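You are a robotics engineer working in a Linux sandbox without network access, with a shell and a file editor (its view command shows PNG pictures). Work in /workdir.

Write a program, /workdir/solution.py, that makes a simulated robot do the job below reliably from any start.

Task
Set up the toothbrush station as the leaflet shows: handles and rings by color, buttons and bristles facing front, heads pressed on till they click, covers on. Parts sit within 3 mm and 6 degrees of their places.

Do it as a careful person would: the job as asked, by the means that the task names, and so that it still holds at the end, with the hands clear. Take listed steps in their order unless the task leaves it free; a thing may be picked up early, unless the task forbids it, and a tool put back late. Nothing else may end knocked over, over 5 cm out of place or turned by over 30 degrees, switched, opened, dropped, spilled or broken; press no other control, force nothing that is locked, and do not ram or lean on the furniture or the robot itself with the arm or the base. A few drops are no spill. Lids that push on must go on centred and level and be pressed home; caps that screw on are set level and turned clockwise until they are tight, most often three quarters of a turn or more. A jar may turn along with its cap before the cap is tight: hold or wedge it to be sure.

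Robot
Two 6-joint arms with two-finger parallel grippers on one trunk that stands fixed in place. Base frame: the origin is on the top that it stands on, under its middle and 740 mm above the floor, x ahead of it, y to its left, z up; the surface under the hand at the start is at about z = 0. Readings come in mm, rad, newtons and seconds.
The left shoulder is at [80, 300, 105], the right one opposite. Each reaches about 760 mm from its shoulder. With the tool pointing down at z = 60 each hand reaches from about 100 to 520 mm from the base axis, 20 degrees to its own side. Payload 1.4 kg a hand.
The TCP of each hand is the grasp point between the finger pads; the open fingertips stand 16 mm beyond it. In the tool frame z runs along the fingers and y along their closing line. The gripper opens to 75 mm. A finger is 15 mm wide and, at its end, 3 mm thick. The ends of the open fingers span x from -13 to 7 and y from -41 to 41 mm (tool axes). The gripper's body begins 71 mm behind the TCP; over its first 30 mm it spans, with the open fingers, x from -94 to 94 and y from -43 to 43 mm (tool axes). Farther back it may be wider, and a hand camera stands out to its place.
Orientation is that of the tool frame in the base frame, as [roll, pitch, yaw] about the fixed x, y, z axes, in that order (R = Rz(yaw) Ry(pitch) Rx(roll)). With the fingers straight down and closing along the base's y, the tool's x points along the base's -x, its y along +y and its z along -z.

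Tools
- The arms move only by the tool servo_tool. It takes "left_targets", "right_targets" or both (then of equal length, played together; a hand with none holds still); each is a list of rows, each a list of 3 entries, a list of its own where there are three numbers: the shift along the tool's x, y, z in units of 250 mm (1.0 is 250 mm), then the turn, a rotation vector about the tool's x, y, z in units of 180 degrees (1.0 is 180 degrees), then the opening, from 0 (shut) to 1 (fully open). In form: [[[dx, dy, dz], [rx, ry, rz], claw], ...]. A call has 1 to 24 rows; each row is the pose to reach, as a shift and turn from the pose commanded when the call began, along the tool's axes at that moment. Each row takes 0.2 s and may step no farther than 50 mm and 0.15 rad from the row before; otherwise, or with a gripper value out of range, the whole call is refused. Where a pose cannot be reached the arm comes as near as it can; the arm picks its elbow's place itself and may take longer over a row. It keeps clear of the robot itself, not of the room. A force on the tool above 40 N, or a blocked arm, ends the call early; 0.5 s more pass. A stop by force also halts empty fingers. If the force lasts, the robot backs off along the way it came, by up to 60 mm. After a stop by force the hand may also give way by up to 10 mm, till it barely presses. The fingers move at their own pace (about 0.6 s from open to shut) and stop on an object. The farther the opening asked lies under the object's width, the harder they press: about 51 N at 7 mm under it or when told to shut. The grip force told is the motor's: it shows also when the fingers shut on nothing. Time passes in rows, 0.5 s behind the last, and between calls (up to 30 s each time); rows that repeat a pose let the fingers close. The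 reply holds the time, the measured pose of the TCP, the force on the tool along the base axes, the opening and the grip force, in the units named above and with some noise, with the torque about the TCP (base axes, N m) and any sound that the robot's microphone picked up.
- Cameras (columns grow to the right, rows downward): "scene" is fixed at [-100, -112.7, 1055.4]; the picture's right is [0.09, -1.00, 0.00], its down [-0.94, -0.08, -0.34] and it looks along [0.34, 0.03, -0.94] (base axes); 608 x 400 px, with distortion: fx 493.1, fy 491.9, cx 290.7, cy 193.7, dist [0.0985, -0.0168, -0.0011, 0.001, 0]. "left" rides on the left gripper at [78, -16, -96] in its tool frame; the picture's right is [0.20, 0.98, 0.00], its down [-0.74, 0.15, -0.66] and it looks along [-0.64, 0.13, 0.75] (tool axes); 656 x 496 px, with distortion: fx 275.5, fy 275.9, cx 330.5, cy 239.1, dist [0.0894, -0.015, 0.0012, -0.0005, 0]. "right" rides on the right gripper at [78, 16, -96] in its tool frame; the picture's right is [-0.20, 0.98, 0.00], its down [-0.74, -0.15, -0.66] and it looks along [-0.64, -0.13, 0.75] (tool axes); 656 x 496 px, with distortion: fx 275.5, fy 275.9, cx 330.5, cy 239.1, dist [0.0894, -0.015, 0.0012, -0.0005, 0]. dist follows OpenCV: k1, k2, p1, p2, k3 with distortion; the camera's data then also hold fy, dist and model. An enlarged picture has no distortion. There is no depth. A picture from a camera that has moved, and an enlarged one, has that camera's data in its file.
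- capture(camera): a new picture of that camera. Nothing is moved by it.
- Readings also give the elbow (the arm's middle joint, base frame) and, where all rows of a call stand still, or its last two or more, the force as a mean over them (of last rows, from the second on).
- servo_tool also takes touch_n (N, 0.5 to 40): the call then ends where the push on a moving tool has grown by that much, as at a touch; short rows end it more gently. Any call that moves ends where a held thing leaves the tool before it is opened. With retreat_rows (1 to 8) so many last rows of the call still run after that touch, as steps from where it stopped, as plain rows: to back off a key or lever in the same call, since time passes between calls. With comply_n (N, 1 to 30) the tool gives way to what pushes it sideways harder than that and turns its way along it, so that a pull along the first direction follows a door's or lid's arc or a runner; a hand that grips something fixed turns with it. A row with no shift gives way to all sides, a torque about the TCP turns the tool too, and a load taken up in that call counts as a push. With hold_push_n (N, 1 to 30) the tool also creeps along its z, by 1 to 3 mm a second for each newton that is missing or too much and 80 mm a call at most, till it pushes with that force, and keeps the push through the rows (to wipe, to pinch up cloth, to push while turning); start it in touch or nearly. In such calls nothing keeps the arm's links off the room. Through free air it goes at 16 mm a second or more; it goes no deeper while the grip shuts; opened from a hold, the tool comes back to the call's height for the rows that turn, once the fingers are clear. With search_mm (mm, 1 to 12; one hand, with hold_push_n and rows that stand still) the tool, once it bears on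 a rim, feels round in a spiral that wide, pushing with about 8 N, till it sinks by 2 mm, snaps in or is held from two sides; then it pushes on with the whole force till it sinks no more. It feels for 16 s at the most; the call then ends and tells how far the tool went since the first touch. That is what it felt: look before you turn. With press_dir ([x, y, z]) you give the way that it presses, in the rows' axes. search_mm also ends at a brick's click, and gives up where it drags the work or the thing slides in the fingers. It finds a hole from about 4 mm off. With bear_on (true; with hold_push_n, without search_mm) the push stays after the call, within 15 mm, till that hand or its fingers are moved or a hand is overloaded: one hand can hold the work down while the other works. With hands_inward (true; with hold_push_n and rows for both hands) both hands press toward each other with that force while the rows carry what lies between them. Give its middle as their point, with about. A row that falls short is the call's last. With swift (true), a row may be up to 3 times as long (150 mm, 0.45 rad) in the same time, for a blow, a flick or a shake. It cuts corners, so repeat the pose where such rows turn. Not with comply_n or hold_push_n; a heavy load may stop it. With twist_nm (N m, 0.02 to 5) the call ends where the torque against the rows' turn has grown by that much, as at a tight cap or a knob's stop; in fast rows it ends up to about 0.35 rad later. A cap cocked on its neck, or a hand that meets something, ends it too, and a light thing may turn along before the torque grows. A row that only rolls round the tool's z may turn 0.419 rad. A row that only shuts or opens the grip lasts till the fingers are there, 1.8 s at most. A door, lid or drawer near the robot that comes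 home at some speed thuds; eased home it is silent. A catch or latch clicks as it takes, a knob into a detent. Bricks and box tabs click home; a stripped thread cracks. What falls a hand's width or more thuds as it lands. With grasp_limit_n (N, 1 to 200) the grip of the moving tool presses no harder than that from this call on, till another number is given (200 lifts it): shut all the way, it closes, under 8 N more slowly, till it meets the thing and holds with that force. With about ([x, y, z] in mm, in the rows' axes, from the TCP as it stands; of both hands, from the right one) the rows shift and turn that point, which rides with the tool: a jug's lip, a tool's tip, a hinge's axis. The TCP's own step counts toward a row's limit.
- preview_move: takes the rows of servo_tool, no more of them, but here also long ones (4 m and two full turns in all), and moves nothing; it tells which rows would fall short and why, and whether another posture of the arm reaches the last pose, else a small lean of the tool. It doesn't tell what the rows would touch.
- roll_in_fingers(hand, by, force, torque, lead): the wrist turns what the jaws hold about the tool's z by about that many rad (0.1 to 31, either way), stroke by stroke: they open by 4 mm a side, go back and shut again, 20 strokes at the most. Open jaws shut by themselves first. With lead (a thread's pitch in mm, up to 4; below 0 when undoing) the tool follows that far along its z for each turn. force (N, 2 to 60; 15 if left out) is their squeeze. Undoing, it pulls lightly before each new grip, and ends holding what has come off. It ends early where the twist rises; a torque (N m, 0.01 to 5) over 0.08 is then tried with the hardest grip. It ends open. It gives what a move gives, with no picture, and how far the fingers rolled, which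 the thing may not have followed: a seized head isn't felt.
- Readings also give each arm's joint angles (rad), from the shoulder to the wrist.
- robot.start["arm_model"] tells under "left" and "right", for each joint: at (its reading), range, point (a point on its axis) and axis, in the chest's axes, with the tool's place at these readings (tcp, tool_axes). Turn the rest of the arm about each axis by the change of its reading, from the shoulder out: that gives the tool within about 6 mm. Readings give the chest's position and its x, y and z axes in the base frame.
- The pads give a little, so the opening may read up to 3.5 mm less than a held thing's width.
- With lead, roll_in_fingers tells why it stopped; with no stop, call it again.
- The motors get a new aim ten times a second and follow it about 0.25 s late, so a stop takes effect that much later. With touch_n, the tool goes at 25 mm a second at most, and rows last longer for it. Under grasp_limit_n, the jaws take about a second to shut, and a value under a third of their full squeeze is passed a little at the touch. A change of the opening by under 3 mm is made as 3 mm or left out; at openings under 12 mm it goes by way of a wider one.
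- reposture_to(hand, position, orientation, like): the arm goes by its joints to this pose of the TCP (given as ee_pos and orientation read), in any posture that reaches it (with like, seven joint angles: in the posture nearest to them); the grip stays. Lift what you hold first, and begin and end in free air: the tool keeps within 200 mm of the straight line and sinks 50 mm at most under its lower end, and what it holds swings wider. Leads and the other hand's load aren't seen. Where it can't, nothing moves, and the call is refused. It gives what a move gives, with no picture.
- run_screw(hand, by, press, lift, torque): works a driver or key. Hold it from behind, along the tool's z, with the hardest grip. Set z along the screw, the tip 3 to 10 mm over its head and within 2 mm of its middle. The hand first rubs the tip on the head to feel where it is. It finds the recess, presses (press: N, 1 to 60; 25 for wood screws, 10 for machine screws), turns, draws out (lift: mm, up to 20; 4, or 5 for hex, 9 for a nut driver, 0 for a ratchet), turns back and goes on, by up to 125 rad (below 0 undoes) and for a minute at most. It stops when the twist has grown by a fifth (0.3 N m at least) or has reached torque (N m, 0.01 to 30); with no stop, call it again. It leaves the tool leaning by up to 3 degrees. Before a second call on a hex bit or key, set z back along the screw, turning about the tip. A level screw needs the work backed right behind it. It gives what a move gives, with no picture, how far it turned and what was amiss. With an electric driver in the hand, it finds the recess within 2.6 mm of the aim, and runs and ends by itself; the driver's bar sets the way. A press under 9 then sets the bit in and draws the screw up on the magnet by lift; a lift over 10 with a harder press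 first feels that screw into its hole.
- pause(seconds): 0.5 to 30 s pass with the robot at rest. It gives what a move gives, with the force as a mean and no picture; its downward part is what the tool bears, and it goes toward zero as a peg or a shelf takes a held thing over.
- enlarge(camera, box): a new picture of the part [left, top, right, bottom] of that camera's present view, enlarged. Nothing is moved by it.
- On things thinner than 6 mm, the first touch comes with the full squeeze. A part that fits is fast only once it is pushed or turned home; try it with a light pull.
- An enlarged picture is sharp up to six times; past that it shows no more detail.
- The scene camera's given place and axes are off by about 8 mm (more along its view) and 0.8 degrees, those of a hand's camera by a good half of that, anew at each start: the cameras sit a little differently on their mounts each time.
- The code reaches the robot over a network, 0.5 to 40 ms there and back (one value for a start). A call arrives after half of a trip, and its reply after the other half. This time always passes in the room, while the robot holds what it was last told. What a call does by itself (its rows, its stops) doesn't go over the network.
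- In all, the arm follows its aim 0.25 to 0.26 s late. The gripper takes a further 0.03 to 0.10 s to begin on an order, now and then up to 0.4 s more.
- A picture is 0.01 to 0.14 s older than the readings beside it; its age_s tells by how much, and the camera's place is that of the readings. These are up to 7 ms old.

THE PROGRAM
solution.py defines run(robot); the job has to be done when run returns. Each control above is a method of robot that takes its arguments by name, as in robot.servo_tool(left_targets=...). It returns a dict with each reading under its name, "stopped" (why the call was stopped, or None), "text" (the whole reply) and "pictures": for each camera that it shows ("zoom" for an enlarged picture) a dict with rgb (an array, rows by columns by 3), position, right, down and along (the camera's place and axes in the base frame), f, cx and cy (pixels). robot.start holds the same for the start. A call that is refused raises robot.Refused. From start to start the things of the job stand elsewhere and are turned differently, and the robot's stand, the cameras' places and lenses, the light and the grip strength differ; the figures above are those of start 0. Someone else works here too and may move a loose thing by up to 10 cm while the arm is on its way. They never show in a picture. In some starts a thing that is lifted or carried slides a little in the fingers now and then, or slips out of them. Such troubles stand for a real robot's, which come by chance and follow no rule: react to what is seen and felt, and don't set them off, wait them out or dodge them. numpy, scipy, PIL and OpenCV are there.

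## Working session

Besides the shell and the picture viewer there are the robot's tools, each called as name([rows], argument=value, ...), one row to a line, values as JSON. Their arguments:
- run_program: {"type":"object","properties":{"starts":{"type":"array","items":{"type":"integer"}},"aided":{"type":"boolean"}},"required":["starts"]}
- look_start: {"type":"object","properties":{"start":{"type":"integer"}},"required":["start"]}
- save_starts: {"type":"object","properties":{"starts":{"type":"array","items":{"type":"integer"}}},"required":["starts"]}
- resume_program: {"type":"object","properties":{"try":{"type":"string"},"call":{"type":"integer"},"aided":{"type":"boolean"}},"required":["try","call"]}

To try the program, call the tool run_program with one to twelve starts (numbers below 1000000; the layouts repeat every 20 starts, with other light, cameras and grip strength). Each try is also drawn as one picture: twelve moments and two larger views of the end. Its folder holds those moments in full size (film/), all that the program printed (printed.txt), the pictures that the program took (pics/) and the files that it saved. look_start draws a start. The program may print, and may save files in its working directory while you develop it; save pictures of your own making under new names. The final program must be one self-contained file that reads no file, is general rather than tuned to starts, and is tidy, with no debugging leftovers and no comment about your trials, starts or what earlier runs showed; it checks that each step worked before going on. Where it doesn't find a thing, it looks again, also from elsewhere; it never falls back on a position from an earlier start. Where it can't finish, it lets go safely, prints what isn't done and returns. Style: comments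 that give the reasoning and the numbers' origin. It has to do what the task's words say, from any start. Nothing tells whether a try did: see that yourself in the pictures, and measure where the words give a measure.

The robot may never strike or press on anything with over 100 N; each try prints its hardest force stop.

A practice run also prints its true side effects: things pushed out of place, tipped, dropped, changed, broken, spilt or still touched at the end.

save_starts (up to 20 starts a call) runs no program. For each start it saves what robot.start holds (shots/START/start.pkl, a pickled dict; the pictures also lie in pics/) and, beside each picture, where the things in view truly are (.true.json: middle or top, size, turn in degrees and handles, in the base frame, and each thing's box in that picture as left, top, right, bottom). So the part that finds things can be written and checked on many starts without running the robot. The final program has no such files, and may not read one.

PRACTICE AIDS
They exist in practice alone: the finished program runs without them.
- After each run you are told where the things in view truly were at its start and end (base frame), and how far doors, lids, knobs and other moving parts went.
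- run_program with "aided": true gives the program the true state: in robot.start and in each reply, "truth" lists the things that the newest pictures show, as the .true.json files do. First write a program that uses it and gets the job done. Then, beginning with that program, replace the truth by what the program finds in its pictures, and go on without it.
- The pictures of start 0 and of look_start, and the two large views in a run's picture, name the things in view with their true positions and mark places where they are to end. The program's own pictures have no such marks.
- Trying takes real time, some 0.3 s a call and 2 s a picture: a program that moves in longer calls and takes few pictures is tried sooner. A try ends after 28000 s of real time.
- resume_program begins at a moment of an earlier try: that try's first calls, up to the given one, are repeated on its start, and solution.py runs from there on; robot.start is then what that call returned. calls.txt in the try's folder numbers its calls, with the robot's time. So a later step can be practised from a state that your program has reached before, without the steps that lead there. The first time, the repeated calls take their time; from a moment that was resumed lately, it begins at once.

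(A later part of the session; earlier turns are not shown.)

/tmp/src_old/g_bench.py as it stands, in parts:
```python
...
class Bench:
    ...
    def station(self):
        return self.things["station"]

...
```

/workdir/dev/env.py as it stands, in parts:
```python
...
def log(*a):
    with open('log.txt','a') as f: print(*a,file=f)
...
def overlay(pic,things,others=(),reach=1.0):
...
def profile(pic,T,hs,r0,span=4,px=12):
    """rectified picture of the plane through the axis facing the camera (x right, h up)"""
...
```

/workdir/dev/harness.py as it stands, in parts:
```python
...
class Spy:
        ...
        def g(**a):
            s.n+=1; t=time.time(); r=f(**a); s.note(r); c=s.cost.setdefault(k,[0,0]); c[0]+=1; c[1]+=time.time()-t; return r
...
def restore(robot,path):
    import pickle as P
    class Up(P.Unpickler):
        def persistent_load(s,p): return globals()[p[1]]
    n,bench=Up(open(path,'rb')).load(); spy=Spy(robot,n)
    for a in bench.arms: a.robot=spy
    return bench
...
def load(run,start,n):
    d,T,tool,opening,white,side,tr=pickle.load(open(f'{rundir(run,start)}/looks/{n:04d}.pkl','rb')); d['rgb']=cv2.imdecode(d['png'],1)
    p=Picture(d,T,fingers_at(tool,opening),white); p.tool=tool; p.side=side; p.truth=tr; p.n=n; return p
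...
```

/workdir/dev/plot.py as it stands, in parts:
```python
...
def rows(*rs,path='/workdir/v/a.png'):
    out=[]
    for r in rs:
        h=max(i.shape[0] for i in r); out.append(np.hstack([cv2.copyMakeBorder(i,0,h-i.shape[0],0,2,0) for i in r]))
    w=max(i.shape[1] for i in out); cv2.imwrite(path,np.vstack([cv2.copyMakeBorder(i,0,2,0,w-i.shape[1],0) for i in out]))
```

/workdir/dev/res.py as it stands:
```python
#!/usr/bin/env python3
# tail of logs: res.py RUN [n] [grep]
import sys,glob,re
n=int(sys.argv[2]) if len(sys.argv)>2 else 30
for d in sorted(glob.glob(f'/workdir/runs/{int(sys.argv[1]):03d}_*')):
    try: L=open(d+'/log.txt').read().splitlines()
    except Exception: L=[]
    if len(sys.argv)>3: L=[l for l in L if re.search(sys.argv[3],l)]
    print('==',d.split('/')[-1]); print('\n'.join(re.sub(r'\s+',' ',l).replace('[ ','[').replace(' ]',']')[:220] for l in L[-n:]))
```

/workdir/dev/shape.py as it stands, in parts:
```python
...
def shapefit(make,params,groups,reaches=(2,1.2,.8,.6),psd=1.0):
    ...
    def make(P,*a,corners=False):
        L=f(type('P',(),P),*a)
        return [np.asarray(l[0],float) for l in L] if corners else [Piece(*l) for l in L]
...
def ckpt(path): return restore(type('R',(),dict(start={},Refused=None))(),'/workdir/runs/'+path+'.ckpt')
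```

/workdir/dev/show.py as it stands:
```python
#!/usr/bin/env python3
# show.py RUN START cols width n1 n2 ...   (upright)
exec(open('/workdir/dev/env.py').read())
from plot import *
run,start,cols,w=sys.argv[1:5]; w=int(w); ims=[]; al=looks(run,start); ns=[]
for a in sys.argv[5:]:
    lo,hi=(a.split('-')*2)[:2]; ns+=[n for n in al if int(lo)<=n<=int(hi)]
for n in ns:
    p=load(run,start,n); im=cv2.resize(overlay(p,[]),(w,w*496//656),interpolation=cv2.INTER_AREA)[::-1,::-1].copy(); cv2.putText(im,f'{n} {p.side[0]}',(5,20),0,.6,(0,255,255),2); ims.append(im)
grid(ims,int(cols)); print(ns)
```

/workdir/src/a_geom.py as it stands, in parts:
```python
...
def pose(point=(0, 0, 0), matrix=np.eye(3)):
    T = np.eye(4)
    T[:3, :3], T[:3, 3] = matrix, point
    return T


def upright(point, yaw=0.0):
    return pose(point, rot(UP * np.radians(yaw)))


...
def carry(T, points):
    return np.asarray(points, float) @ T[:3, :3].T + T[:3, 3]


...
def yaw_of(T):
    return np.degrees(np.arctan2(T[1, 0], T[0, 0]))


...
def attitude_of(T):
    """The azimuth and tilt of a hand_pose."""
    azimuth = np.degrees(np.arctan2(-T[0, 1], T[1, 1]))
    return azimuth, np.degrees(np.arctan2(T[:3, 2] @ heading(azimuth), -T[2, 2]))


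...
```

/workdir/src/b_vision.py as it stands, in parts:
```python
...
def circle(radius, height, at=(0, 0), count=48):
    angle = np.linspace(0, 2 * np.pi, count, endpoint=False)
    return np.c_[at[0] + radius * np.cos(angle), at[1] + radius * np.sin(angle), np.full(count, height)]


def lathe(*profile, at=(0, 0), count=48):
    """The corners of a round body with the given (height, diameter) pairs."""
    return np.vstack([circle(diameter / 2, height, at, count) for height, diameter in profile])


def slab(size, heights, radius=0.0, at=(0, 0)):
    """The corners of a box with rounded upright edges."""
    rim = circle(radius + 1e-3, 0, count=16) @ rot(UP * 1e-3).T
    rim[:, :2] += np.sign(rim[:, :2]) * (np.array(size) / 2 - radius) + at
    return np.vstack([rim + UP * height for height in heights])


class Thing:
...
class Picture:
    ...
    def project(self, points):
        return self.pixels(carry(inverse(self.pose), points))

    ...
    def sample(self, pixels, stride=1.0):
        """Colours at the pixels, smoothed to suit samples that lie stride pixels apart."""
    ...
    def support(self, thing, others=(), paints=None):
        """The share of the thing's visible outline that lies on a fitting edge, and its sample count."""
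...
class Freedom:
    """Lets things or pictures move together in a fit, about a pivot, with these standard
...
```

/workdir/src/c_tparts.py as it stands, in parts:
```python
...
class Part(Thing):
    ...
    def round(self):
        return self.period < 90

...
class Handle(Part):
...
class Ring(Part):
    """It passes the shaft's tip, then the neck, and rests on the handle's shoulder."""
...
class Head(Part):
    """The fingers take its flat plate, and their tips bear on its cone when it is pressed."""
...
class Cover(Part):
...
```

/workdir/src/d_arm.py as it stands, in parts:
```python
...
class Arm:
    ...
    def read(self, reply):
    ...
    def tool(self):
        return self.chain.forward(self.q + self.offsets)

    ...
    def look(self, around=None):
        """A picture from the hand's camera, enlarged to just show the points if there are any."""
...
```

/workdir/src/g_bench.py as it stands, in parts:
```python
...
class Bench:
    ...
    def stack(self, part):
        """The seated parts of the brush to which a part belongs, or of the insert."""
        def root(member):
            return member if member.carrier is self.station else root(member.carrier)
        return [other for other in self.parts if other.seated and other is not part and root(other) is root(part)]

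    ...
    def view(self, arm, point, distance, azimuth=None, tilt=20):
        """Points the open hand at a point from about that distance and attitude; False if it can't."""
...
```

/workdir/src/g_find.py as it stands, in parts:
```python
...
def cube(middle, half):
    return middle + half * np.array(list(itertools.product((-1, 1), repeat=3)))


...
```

```bash
cd /workdir; sed -i 's/\[:220\]/.replace("np.float64","").replace("array","")[:230]/' dev/res.py; python3 dev/res.py 21 130 '^(?!  drag|station|gripped)'
```

```text
== 021_start0
 scan blue handle [408. 166.] 0.84 (([410.62, 165.85, 3.28]), -90) 24
 scan pink handle [410. 284.] 0.75 (([410.29, 284.87, 3.49]), -89) 25
 scan green handle [410. 106.] 0.82 (([411.24, 106.31, 2.68]), -90) 26
 scan orange handle [408. 224.] 0.74 (([410.05, 225.09, 3.38]), -90) 27
 scan blue ring [286.55 222.95] 0.98 (([290.22, 223.84, 2.45]), -78) 62
 scan pink ring [286.55 106.95] 1.0 (([290.26, 104.53, 2.66]), -126) 63
 scan green ring [286.55 280.95] 0.94 (([289.91, 283.81, 2.98]), -57) 64
 scan orange ring [286.55 164.95] 1.0 (([290.08, 164.03, 2.78]), -104) 65
 scan cover of the blue brush [232.55 222.95] 1.0 (([233.57, 223.48, 3.22]), -89) 66
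 scan cover of the pink brush [226.55 264.95] 0.95 (([230.19, 268.54, 4.17]), -150) 67
 scan cover of the green brush [234.55 162.95] 1.0 (([233.91, 163.38, 2.74]), -89) 68
 scan cover of the orange brush [240.55 124.95] 0.99 (([242.25, 123.36, 2.22]), -70) 69
 scan head of the blue brush [342.55 104.95] 0.84 (([347.96, 105.37, 3.06]), -88) 70
 scan head of the pink brush [340.55 164.95] 0.88 (([348.38, 164.98, 3.01]), -90) 71
 scan head of the green brush [344.55 224.95] 0.9 (([348.49, 224.44, 3.01]), -90) 72
 scan head of the orange brush [340.55 282.95] 0.87 (([348.33, 284.24, 3.36]), -90) 73
CHECKPOINT setup call 73 clock None {'servo_tool': (40, 107), 'capture': (17, 23), 'enlarge': (16, 18)} cpu 37
blue handle (([410.62, 165.85, 3.28]), -90)
pink handle (([410.29, 284.87, 3.49]), -89)
green handle (([411.24, 106.31, 2.68]), -90)
orange handle (([410.05, 225.09, 3.38]), -90)
blue ring (([290.22, 223.84, 2.45]), -78)
pink ring (([290.26, 104.53, 2.66]), -126)
green ring (([289.91, 283.81, 2.98]), -57)
orange ring (([290.08, 164.03, 2.78]), -104)
head of the blue brush (([347.96, 105.37, 3.06]), -88)
head of the pink brush (([348.38, 164.98, 3.01]), -90)
head of the green brush (([348.49, 224.44, 3.01]), -90)
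head of the orange brush (([348.33, 284.24, 3.36]), -90)
cover of the blue brush (([233.57, 223.48, 3.22]), -89)
cover of the pink brush (([230.19, 268.54, 4.17]), -150)
cover of the green brush (([233.91, 163.38, 2.74]), -89)
cover of the orange brush (([242.25, 123.36, 2.22]), -70)
PART blue handle
 plan 3.5 ((90.0), (29.999999999999996)) ((-92.42546882378153), (29.999999999999996))
 examine blue handle [413.09 165.06 2.11] -89.5 0.7 moved [2.48 -0.79 -1.17] [0.28 0.2 0.34] 0.99 76
 examine blue handle [414.39 163.37 1.06] -89.6 0.7 moved [1.3 -1.69 -1.05] [0.02 0. -0.14] 0.92 78
 gripped 24.9 [-0.09 -0.06 -0.67] ((0.27559051749016716), (30.30048428020452))
 examine blue handle [410.8 164.65 36.78] -89.9 1.4 moved [-0.01 0.84 -0.18] [0.74 0.32 -0.24] 0.89 83
 post 157 ((1.95), ([235.13, -151.79, 121.44]), ((42.64940306600194), (44.0)))
 watch [-0.39 -0.96 -1.28] 0.95 85
 measure [0.79 -1.35 35.51] [-0.89 -0.17 0.56] moved [0.2 0.1 -0.2] [0.2 -0.1 0.9] [0.3 0.5 1.1] [[0.92, 0.88], [0.84, 0.78]] 88
 measure [0.15 -0.63 26.64] [0.11 -0.06 0.04] moved [-0.3 -0.1 -1.] [-0.3 -0.1 -0.] [-0.1 0.1 -0.4] [[0.98, 0.98], [0.99, 0.92]] 93
 thread 24 [0.3 17.5] [-0.4 1.1 -1.3]
 down [0.5 1.4] [4.5 -4.9 0.9]
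 press 4 [0.5 -0.88 0.63] [0.5 0. 1.3] 24.9 False
 measure [0.65 -1.46 0.14] [-0.54 -0.31 -0.18] moved [0.4 0.1 0.9] [0.3 -0.1 -0.6] [0. -0.3 -0.4] [[0.92, 0.96], [0.89, 0.91]] 99
 askew -0.2
 measure [0.26 -1.05 -0.83] [0.09 0.08 -0.38] moved [-0. 0.5 -1.4] [-0.2 0.5 0.5] [-0.3 0.4 0.5] [[0.88, 0.91], [0.88, 0.88]] 104
 TRUTH [('station', 211, -18, 18, 177, 0), ('handle', 305, -60, 82, 177, 0)]
CHECKPOINT Handle call 105 clock None {'servo_tool': (59, 157), 'capture': (18, 24), 'enlarge': (28, 30)} cpu 42
PART blue ring
 plan 3.86 ((90.0), (29.999999999999996)) ((-92.7530272997077), (30.119420086012607))
 examine blue ring [292.6 222.38 1.33] -107.3 0.1 moved [2.38 -1.46 -1.12] [0.07 -0.08 0.37] 0.95 108
 examine blue ring [292.34 221.75 1.68] -107.6 0.3 moved [-0.26 -0.63 0.35] [0.17 -0.02 -0.31] 0.96 110
 gripped 19.4 [-0.91 0.24 -0.52] ((-17.366954336582374), (29.832134203782203))
 examine blue ring [292.42 222.93 47.23] -107.5 0.9 moved [0.02 0.02 -1.25] [-0.22 0.04 0.12] 0.91 116
 watch [-1.73 -0.61 -0.13] 0.96 117
 measure [-0.78 -0.37 48.09] [-2.15 0.35 -0.09] moved [-0.3 0. -0.4] [0.7 1.6 0.1] [0. 0. 0.] [3.4 4.1 0.] [[1.0, 0.82], [0.82, 0.95]] 119
 measure [-1.25 -0.19 29.69] [2.45 -0.4 -0.07] moved [0.3 0. 0.2] [-0.8 -0.6 0.2] [-0. -0. 0.] [-0.1 -0.1 0.2] [[0.98, 0.68], [0.9, 0.92]] 125
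 measure [2.07 -0.26 29.05] [0.36 -0.24 -0.25] moved [-0.1 0. 0.2] [0.9 0.5 0.] [0. 0. 0.] [0.4 0.1 -0.] [[0.96, 0.8], [0.88, 0.93]] 130
 measure [-0.82 -0.45 31.37] [0.44 0.32 0.33] moved [0. 0. -0.] [0.1 0. -0.3] [0. 0. -0.] [0.4 -0. -0.5] [[0.97, 0.78], [0.9, 0.95]] 135
 thread 27.3 [0.9 17.3] [-2. 0.5 -0.8]
 measure [1.12 -1.04 11.28] [0.3 -0.51 0.17] moved [-0.1 -0. 0.1] [0.6 0.3 0.] [0. 0. 0.] [-0.3 -0.6 0.1] [[0.97, 0.91], [0.98, 0.96]] 141
 measure [0.08 -0.31 11.18] [0.36 -0.34 0.01] moved [-0. 0. 0.] [-0.2 0.2 0.] [-0. 0. 0.] [-0.5 -0.2 0.1] [[0.95, 0.88], [0.96, 0.94]] 145
 thread 9.1 [0.7 5.1] [1.1 -1.4 1.]
 down [0.7 1.6] [5. -4.3 1.9]
 press 4 [-0.53 0.12 -0.16] [0.9 -2.1 4.3] 19.4 False
 measure [-0.64 -0.25 0.09] [0.73 0.56 0.17] moved [0.3 -0. -0.2] [-0.8 -0.7 -0.1] [-0. -0. -0.] [-0.8 -0.8 -0.2] [[0.73, 0.78], [0.85, 0.94]] 151
 askew -0.4
 measure [-0.47 -0.37 0.08] [0.45 -0.02 0.6] moved [-1.2 0.3 -0.8] [-0.4 0.2 -0.4] [-0. 0. -0.] [-1.2 -0.1 -0.2] [[0.69, 0.75], [0.87, 0.97]] 156
 TRUTH [('station', 211, -18, 18, 177, 0), ('handle', 305, -60, 82, 176, 0), ('ring', 305, -60, 129, -165, 0)]
CHECKPOINT Ring call 157 clock None {'servo_tool': (90, 233), 'capture': (19, 25), 'enlarge': (48, 51)} cpu 46
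PART head of the blue brush
 plan 3.87 ((90.0), (34.00000000000001)) ((-93.27232889475746), (33.81230695148055))
 gone ['green handle'] 160
 scan green handle [400.49 112.44] 0.78 (([412.87, 105.91, 0.12]), -89) 161
 examine head of the blue brush [351.92 223.25 1.32] -90.2 1.2 moved [3.43 -1.19 -1.69] [0.1 0.62 -0.43] 0.92 162
 examine head of the blue brush [351.97 222.32 1.01] -88.4 2.0 moved [0.05 -0.93 -0.31] [-0.21 0.92 1.82] 0.86 164
 gripped 10.7 [0.06 0.26 0.04] ((1.1455400800120215), (34.21865452263593))
 examine head of the blue brush [350.69 222.51 45.95] -88.7 2.0 moved [0.35 -0.03 -1.34] [0.03 0.3 0.26] 0.83 170
 post 158 (2.0, ([233.14, -147.74, 236.91]), ((41.53353663365422), (44.0)))
 watch [-2.95 2.01 0.51] 0.95 172
 measure [-0.71 -1.54 38.63] [1.1 0.6 -0.16] moved [0.3 -0.1 -0.2] [0.5 -0.5 -0.5] [0. -0. -0.] [1.6 0.8 -1.6] [[0.87, 0.97], [0.91, 0.92], [0.73, 0.96]] 174
 measure [-0.43 -0.27 21.2] [-0.19 -0.08 0.49] moved [0. -0. -0.1] [-0.8 -0.6 0.7] [-0. -0. 0.] [-0.2 -0.3 0.3] [[0.99, 0.99], [0.83, 0.97], [0.7, 0.81]] 178
 thread 18.2 [3.4 13.5] [-0.5 -0.3 -1.2]
 down [8.7 12.7] [4.6 -2.8 6.2]
 press 8 [-3.01 4.79 9.67] [0. 0.6 9.3] 10.7 False
 press 14 [-0.26 -1.85 1.9] [0. 0.5 13.] 10.7 False
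 press 19 [0.08 -3.41 -3.89] [-1.6 1.4 18.3] 10.7 True
 measure [-0.36 -1.26 -0.09] [-0.37 -0.07 0.18] moved [-0.3 0.1 0.4] [-0. -0.2 -0.8] [-0. -0. -0.] [-0.2 -0.6 -0.2] [[0.88, 0.89], [0.56, 0.54], [0.83, 0.85]] 186
 askew -0.8
 measure [-0.31 -0.92 0.04] [0.69 -0.78 -0.27] moved [0.2 1.2 -1.] [1.2 1.2 -0.4] [0. 0. -0.] [0.1 0.9 -0.3] [[0.91, 0.87], [0.94, 0.79], [0.75, 0.83]] 191
 TRUTH [('station', 211, -18, 18, 177, 0), ('handle', 305, -60, 82, 176, 0), ('ring', 305, -60, 129, -164, 0)]
CHECKPOINT Head call 192 clock None {'servo_tool': (111, 287), 'capture': (20, 26), 'enlarge': (61, 64)} cpu 51
PART cover of the blue brush
 plan 2.81 ((90.0), (42.0)) ((-93.56732585179637), (41.88284037946691))
 gone ['orange ring'] 194
 scan orange ring [177.91 161.38] 0.14 (([178.2 , 160.75, 4.04]), -79) 195
 scan orange ring [179.91 143.38] 0.19 (([178.24, 145.65, 3.96]), -92) 196
 scan orange ring [191.91 197.38] 0.22 (([192.68, 191.39, 4.]), -60) 197
 scan orange ring [193.91 221.38] 0.25 (([192.6 , 228.37, 4.13]), -49) 198
 examine cover of the blue brush [237.33 160.73 2.42] -88.9 0.4 moved [3.42 -2.65 -0.32] [0.06 0.05 0.09] 0.95 199
 examine cover of the blue brush [237.4 161.02 2.47] -88.6 0.5 moved [0.07 0.29 0.04] [0.16 0.02 0.35] 0.88 201
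 gripped 19.1 [0.04 0.18 -1.26] ((1.47639826457962), (42.07465049384718))
 examine cover of the blue brush [237.27 161.58 45.09] -88.8 0.9 moved [-0.26 0.58 -0.79] [1.07 -0.43 -0.94] 0.87 206
 watch [-1.5 2.68 -1.56] 0.96 207
 measure [-3.35 -1.81 53.86] [-0.28 0.89 -0.3] moved [-0.4 0.4 0.9] [1.2 -2.7 -0.8] [0. -0. -0.] [-0.3 -3.3 -0.6] [[0.77, 0.91], [0.0, 0.0], [0.55, 0.0], [0.88, 0.91]] 210
 measure [-0.42 -0.22 28.14] [0.27 0.08 -0.99] moved [-0.2 -0. 0.1] [-0.1 -0.3 0.9] [-0. -0. 0.] [-0.5 -0.5 0.7] [[0.92, 0.88], [0.0, 0.0], [0.0, 0.0], [0.87, 0.87]] 216
 thread 28 [1.1 24.7] [-0.3 -0.9 -1.4]
 down [1.6 2.9] [4.6 -2.9 4.6]
 press 5 [-1.77 -0.18 1.57] [0.8 -0.5 5.8] 19.1 False
 press 10 [-2.28 -1.35 0.28] [1.5 -0.2 11.1] 19.1 False
 measure [0.24 -0.22 2.16] [0.8 0.52 0.22] moved [0.3 -0.1 -0.7] [0.7 -0.2 0.4] [0. -0. 0.] [0.1 0.1 0.7] [[0.89, 0.87], [0.0, 0.0], [0.0, 0.0], [0.78, 0.92]] 223
 askew -0.4
 measure [-1.19 0.41 2.2] [0.45 -0.3 -0.18] moved [-0.3 0.7 -1.3] [-0.7 0.5 -1.] [-0. 0. -0.] [-0.4 0.9 -0.9] [[1.0, 0.92], [0.0, 0.0], [0.56, 0.0], [0.88, 0.91]] 228
 TRUTH [('station', 211, -18, 18, 177, 0), ('handle', 305, -60, 82, 176, 0), ('ring', 305, -60, 129, -164, 0), ('cover', 306, -57, 188, 176, 1)]
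CHECKPOINT Cover call 229 clock None {'servo_tool': (131, 357), 'capture': (21, 27), 'enlarge': (77, 80)} cpu 56
```

```bash
cd /workdir
cat > solution.py <<'EOF'
exec(open('/workdir/dev/env.py').read())
@guarded
def run(robot):
    bench=restore(robot,'/workdir/runs/021_start0/setup.ckpt'); L,R=bench.arms
    P={'insert':([236,-435,12],(45,100,20)),'tumbler':([318,-518,40],(35,35,48)),'paste':([345,-385,47],(30,30,55)),'floss':([332,-450,21],(28,28,26))}
    for pt,d,az,tilt in (([290,-440,30],170,-30,18),([300,-440,30],110,0,30),([280,-440,30],120,-80,25),([260,-435,10],130,-30,-8),([330,-450,30],90,-20,5)):
        log(bench.view(R,np.array(pt,float),d,az,tilt),R.tool[:3,3],attitude_of(R.tool)); R.look()
        for k,(c,h) in P.items(): log(k,R.look(cube(np.array(c,float),np.array(h))).n)
    for pt,d,az,tilt in (([215,10,10],120,-90,10),([260,10,10],100,-50,25)):
        bench.view(L,np.array(pt,float),d,az,tilt); L.look()
        for x in (-70,70): log('fence',L.look(carry(bench.station.pose,cube(np.array([x,-25,12]),np.array([35,45,12])))).n)
EOF
```

```text
(no output)
```

resume_program(try="021_start0", call=73, aided=true)

```text
start 0: the program ran to its end; ended at 156 s after 38 calls; force stops 0; side effects: none; picture: runs/022_start0/film.png
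truly, at the start (base frame, mm): toothbrush station middle [306.0, -97.0, 18.0], turned -84.0 degrees; drip insert middle [236.0, -435.0, 12.0], turned -101.0 degrees; rinsing tumbler middle [318.0, -518.0, 40.0], turned -101.0 degrees; travel toothpaste middle [345.0, -385.0, 47.0], turned -101.0 degrees; floss pot middle [332.0, -450.0, 21.0], turned -101.0 degrees; blue brush handle middle [403.0, 160.0, 74.0], turned -90.0 degrees; blue name ring middle [282.0, 220.0, 9.0], turned -90.0 degrees; bristle cover middle [222.0, 265.0, 19.0], turned 28.0 degrees; pink brush handle middle [403.0, 280.0, 74.0], turned -90.0 degrees; pink name ring middle [282.0, 100.0, 9.0], turned -90.0 degrees; bristle cover middle [225.0, 220.0, 19.0], turned -90.0 degrees; green brush handle middle [403.0, 100.0, 74.0], turned -90.0 degrees; green name ring middle [282.0, 280.0, 9.0], turned -90.0 degrees; bristle cover middle [225.0, 160.0, 19.0], turned -90.0 degrees; orange brush handle middle [403.0, 220.0, 74.0], turned -90.0 degrees; orange name ring middle [282.0, 160.0, 9.0], turned -90.0 degrees
truly, at the end (base frame, mm): toothbrush station middle [211.0, -18.0, 18.0], turned 177.0 degrees; drip insert middle [236.0, -435.0, 12.0], turned -101.0 degrees; rinsing tumbler middle [318.0, -518.0, 40.0], turned -101.0 degrees; travel toothpaste middle [345.0, -385.0, 47.0], turned -101.0 degrees; floss pot middle [332.0, -450.0, 21.0], turned -101.0 degrees; blue brush handle middle [403.0, 160.0, 74.0], turned -90.0 degrees; bristle cover middle [222.0, 265.0, 19.0], turned 28.0 degrees; pink brush handle middle [403.0, 280.0, 74.0], turned -90.0 degrees; pink name ring middle [282.0, 100.0, 9.0], turned -90.0 degrees; bristle cover middle [225.0, 220.0, 19.0], turned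 -90.0 degrees; green brush handle middle [403.0, 100.0, 74.0], turned -90.0 degrees; bristle cover middle [225.0, 160.0, 19.0], turned -90.0 degrees; orange brush handle middle [403.0, 220.0, 74.0], turned -90.0 degrees; orange name ring middle [282.0, 160.0, 9.0], turned -90.0 degrees; bristle cover middle [233.0, 120.0, 19.0], turned 109.0 degrees; sonic brush head middle [339.0, 280.0, 37.0], turned -90.0 degrees
```

```bash
cd /workdir; python3 dev/res.py 22 60 | tr '\n' ' '; python3 dev/show.py 22 0 5 390 74-103
```

```text
== 022_start0 True [235.1 -409.64 189.45] ((-29.608872590834885), (17.967084470822538)) insert 76 tumbler 77 paste 78 floss 79 True [249.28 -440.14 127.32] ((-0.31933382817974687), (21.360301028306942)) insert 82 tumbler 83 paste 84 floss 85 True [268.95 -379.85 134.83] ((-79.18130569697921), (24.50366319785037)) insert 88 tumbler 89 paste 90 floss 91 True [235.11 -421.18 136.7] ((-29.978851201350395), (7.939072210234798)) insert 94 tumbler 95 paste 96 floss 97 True [295.66 -437.91 144.84] ((-19.990589114276155), (13.280459754613615)) insert 100 tumbler 101 paste 102 floss 103 fence 106 fence 107 fence 110 fence 111 [75, 76, 77, 78, 79, 81, 82, 83, 84, 85, 87, 88, 89, 90, 91, 93, 94, 95, 96, 97, 99, 100, 101, 102, 103]
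```

```bash
cd /workdir; ls runs | tail -3; ls -la v/a.png
```

```text
020_start0
021_start0
022_start0
-rw-r--r-- 1 agent agent 4071417 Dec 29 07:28 v/a.png
```

View /workdir/v/a.png

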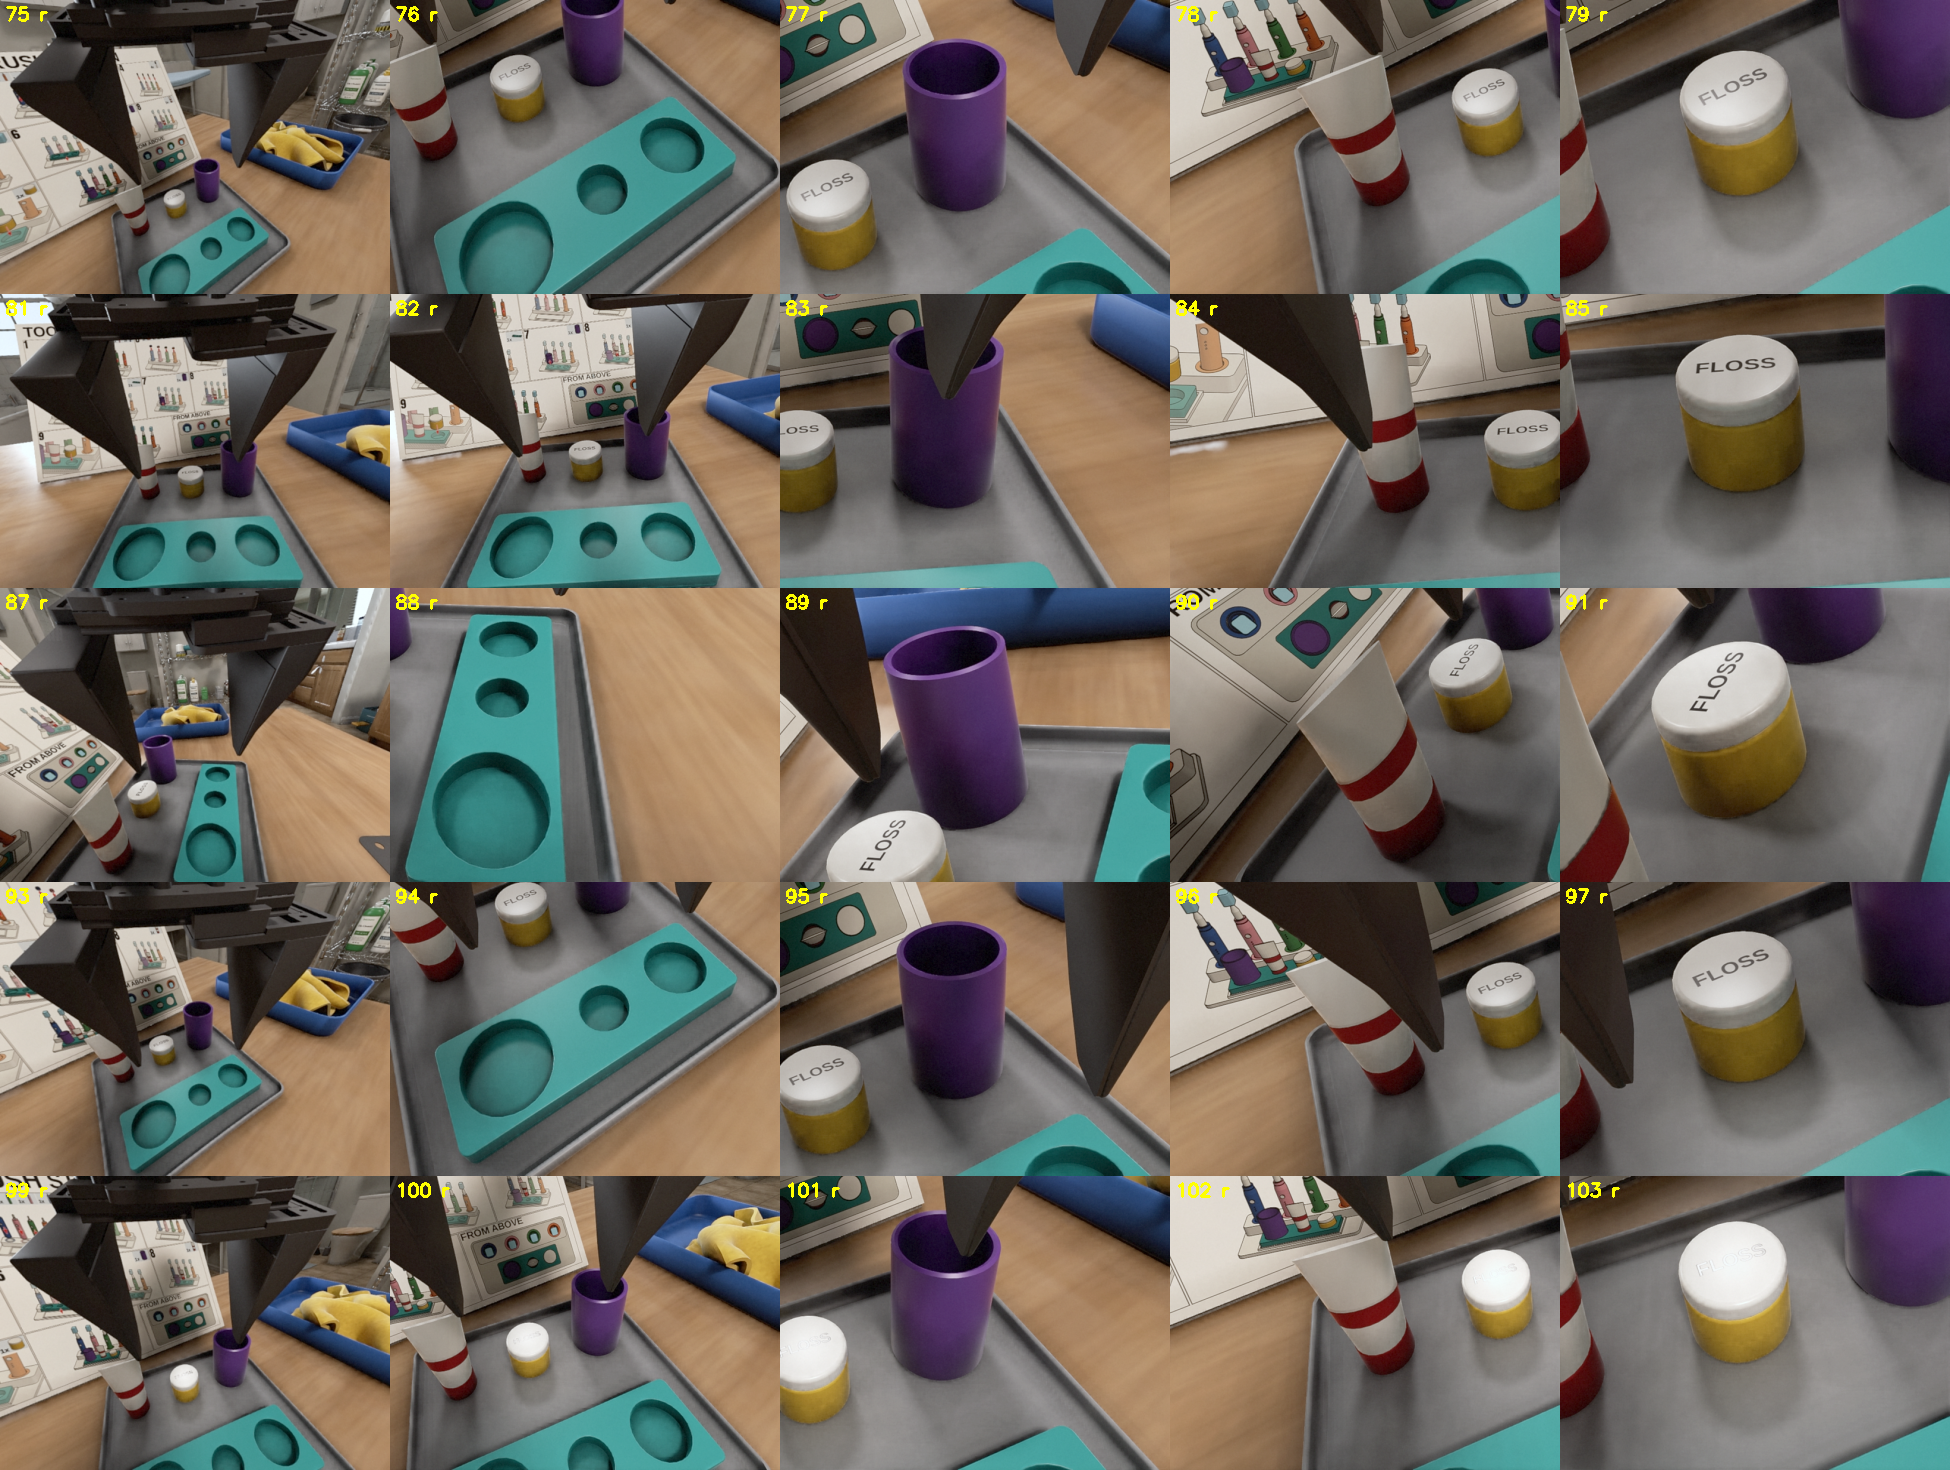

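```bash
cd /workdir; cat > /tmp/a.py <<'EOF'
exec(open('/workdir/dev/env.py').read())
from plot import *
p=load(22,0,76); print([(t['name'],t.get('size'),t['centre'],t['yaw']) for t in p.truth if any(k in t['name'] for k in('insert','tumb','paste','floss','tray'))])
def tp(p,k,h):
    t=[t for t in p.truth if k in t['name']][0]; return upright(np.array(t['centre'])-h/2*UP,t['yaw'])
def top(p,T,z,half,px=4):
    xs=np.arange(-half[0],half[0],1/px); ys=np.arange(half[1],-half[1],-1/px); X,Y=np.meshgrid(xs,ys)
    im=(np.clip(p.sample(p.project(carry(T,np.stack([X,Y,0*X+z],-1))))[...,::-1],0,1)**0.7*255).astype(np.uint8).copy()
    for x in range(-int(half[0])//10*10,int(half[0]),10): u=int((x+half[0])*px); cv2.line(im,(u,0),(u,10),(0,255,255)); cv2.putText(im,str(x),(u-8,22),0,.33,(0,255,255))
    for y in range(-int(half[1])//10*10,int(half[1]),10): v=int((half[1]-y)*px); cv2.line(im,(0,v),(10,v),(0,255,255)); cv2.putText(im,str(y),(12,v+4),0,.33,(0,255,255))
    return im
p=load(22,0,94); a=top(p,tp(p,'insert',16),16,(100,42))
q=load(22,0,90); b=profile(q,tp(q,'paste',86),(-5,95),22,px=5); q=load(22,0,78); c=profile(q,tp(q,'paste',86),(-5,95),22,px=5)
B=ckpt('021_start0/setup')
f=[overlay(load(22,0,n),[])[::-1,::-1] for n in (106,107)]
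rows([a,b,c],f)
EOF
python3 /tmp/a.py; ls runs/00[2-5]*/pics | head -40 | tr '\n' ' '
```

```text
[('drip insert', [175.0, 59.0, 16.0], [236.0, -435.0, 12.0], -101.0), ('rinsing tumbler', [48.0, 48.0, 72.0], [318.0, -518.0, 40.0], -101.0), ('travel toothpaste', [39.0, 28.0, 86.0], [345.0, -385.0, 47.0], -101.0), ('floss pot', [38.0, 38.0, 34.0], [332.0, -450.0, 21.0], -101.0)]
runs/002_start2/pics: 000_left.json 000_left.png 000_right.json 000_right.png 000_scene.json 000_scene.png  runs/003_start2/pics: 000_left.json 000_left.png 000_right.json 000_right.png 000_scene.json 000_scene.png 002_zoom.json 002_zoom.png 003_zoom.json 003_zoom.png 004_zoom.json 004_zoom.png 005_zoom.json 005_zoom.png 006_zoom.json 006_zoom.png 007_zoom.json 007_zoom.png 008_zoom.json 008_zoom.png 009_zoom.json 009_zoom.png 010_zoom.json 010_zoom.png 011_right.json 011_right.png  runs/004_start14/pics: 000_left.json 000_left.png 000_right.json 
```

View /workdir/v/a.png

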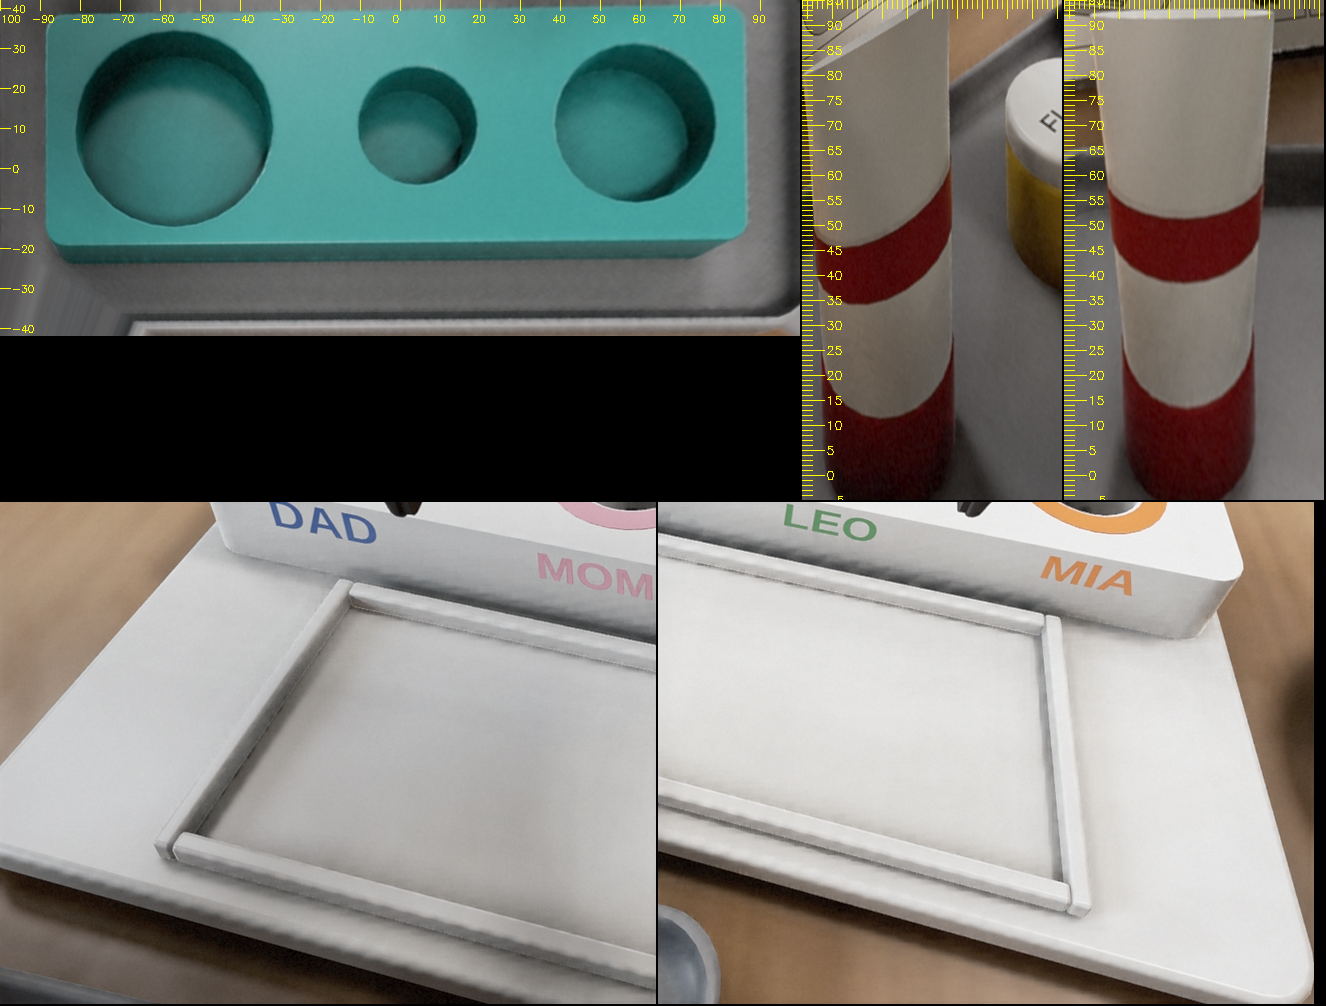

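```bash
cd /workdir; cat > /tmp/a.py <<'EOF'
exec(open('/workdir/dev/env.py').read())
from plot import *
def tp(p,k,h):
    t=[t for t in load(22,0,76).truth if k in t['name']][0]; return upright(np.array(t['centre'])-h/2*UP,t['yaw'])
def groups(make,P,key,h,ns):
    G=[]
    for n in ns:
        p=load(22,0,n); t=Thing(make(P),tp(p,key,h)@pose([0,6,0]))
        fit([(p,t)],[Freedom(t,10,(1,1,2))],(12,9,6,4,2.5,1.5,1)); G.append(dict(pics=[p],pose=t.pose,sd=(5,1)))
    return G
out=[]
@maker
def ins(P): return [(slab((175,P.W),(0,16),P.r),'teal')]+[(circle(d/2,16,(x,0)),'teal',UP,True) for x,d in((P.x1,P.d1),(P.x2,P.d2),(P.x3,P.d3))]
P=dict(W=59,r=4,x1=-56.5,d1=49,x2=4.5,d2=29.5,x3=59,d3=40); G=groups(ins,P,'insert',16,(76,82,88,94)); shapefit(ins,P,G); out.append([overlay(g['pics'][0],[g['thing']]) for g in G[::3]]); GI=G
print([ (g['pose'][:3,3],round(g['pics'][0].support(g['thing'])[0],2)) for g in G])
@maker
def tum(P): return [(lathe((0,P.d0-2*P.c),(P.c,P.d0),(P.h-.7,48),(P.h,46.6)),'purple'),(circle(P.di/2,P.h),'purple',UP,True)]
P=dict(d0=46,c=1.5,h=72,di=42); G=groups(tum,P,'tumbler',72,(77,89,95,101)); shapefit(tum,P,G); out[0].append(overlay(G[0]['pics'][0],[G[0]['thing']]))
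print([ (g['pose'][:3,3],round(g['pics'][0].support(g['thing'])[0],2)) for g in G])
@maker
def flo(P): return [(lathe((0,P.d-2*P.c),(P.c,P.d),(P.h1,P.d)),'yellow'),(lathe((P.h1,38-1),(P.h1+.5,38),(P.h-P.c2,38),(P.h-.3*P.c2,38-.6*P.c2),(P.h,38-2*P.c2)),'white')]
P=dict(d=37,c=1.2,h1=25,h=34,c2=2); G=groups(flo,P,'floss',34,(79,85,91,97,103)); shapefit(flo,P,G); out.append([overlay(G[2]['pics'][0],[G[2]['thing']])])
print([ (g['pose'][:3,3],round(g['pics'][0].support(g['thing'])[0],2)) for g in G])
def oval(P,h):
    s=(h-P.h1)/(86-P.h1); return circle(.5,h)*[P.d1+s*(39-P.d1),P.d1+s*(P.t-P.d1),1]
@maker
def pas(P): return [(lathe((0,P.d-2),(1,P.d),(P.h1,P.d)),'red'),(np.vstack([oval(P,P.h1),oval(P,P.a)]),None),(np.vstack([oval(P,P.a),oval(P,P.b)]),'red'),(np.vstack([oval(P,P.b),oval(P,86)]),'white')]
P=dict(d=27,d1=27,h1=20,a=43,b=54,t=3); G=groups(pas,P,'paste',86,(78,84,90,96,102)); shapefit(pas,P,G,reaches=(3,2,1.2,.8),psd=3); out[1]+=[overlay(G[i]['pics'][0],[G[i]['thing']]) for i in (0,2)]
print([ (g['pose'][:3,3],round(yaw_of(g['pose'])),round(g['pics'][0].support(g['thing'])[0],2)) for g in G])
rows(*[[cv2.resize(i[::-1,::-1],None,fx=.8,fy=.8,interpolation=3) for i in r] for r in out])
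pickle.dump([(g['pics'][0].n,g['pics'][0].pose,g['pose']) for g in GI],open('/tmp/gi.pkl','wb'))
EOF
python3 /tmp/a.py
```

```text
W=58.68±0.09  r=4.71±0.27  x1=-56.03±0.15  d1=49.29±0.09  x2=5.04±0.12  d2=29.59±0.05  x3=59.51±0.10  d3=39.74±0.06
[(array([ 247.04, -437.34,    2.86]), 0.97), (array([ 248.32, -437.01,    1.88]), 0.96), (array([ 248.31, -436.24,    5.09]), 1.0), (array([ 246.88, -436.8 ,    3.14]), 0.97)]
d0=45.98±0.28  c=1.25±0.67  h=72.24±0.62  di=41.17±0.09
[(array([ 328.35, -517.83,    4.65]), 0.91), (array([ 330.37, -516.88,    5.83]), 0.83), (array([ 328.08, -516.72,    4.89]), 0.89), (array([ 329.52, -518.45,    5.08]), 0.92)]
d=37.14±0.10  c=0.73±0.63  h1=25.24±0.63  h=34.03±0.64  c2=2.36±0.31
[(array([ 340.45, -449.25,    4.98]), 0.99), (array([ 340.5 , -449.92,    4.39]), 0.98), (array([ 343.1 , -447.78,    6.06]), 0.99), (array([ 339.85, -448.53,    5.1 ]), 0.97), (array([ 342.25, -449.71,    4.51]), 0.97)]
d=27.44±0.07  d1=28.57±0.15  h1=29.80±0.56  a=42.82±0.17  b=53.11±0.21  t=4.46±0.59
[(array([ 353.5 , -385.54,    3.01]), -101, 0.92), (array([ 354.84, -385.96,    1.66]), -101, 0.87), (array([ 356.7 , -385.35,    2.83]), -100, 0.89), (array([ 356.25, -385.23,   -1.25]), -105, 0.91), (array([ 356.47, -385.55,    0.32]), -99, 0.91)]
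```

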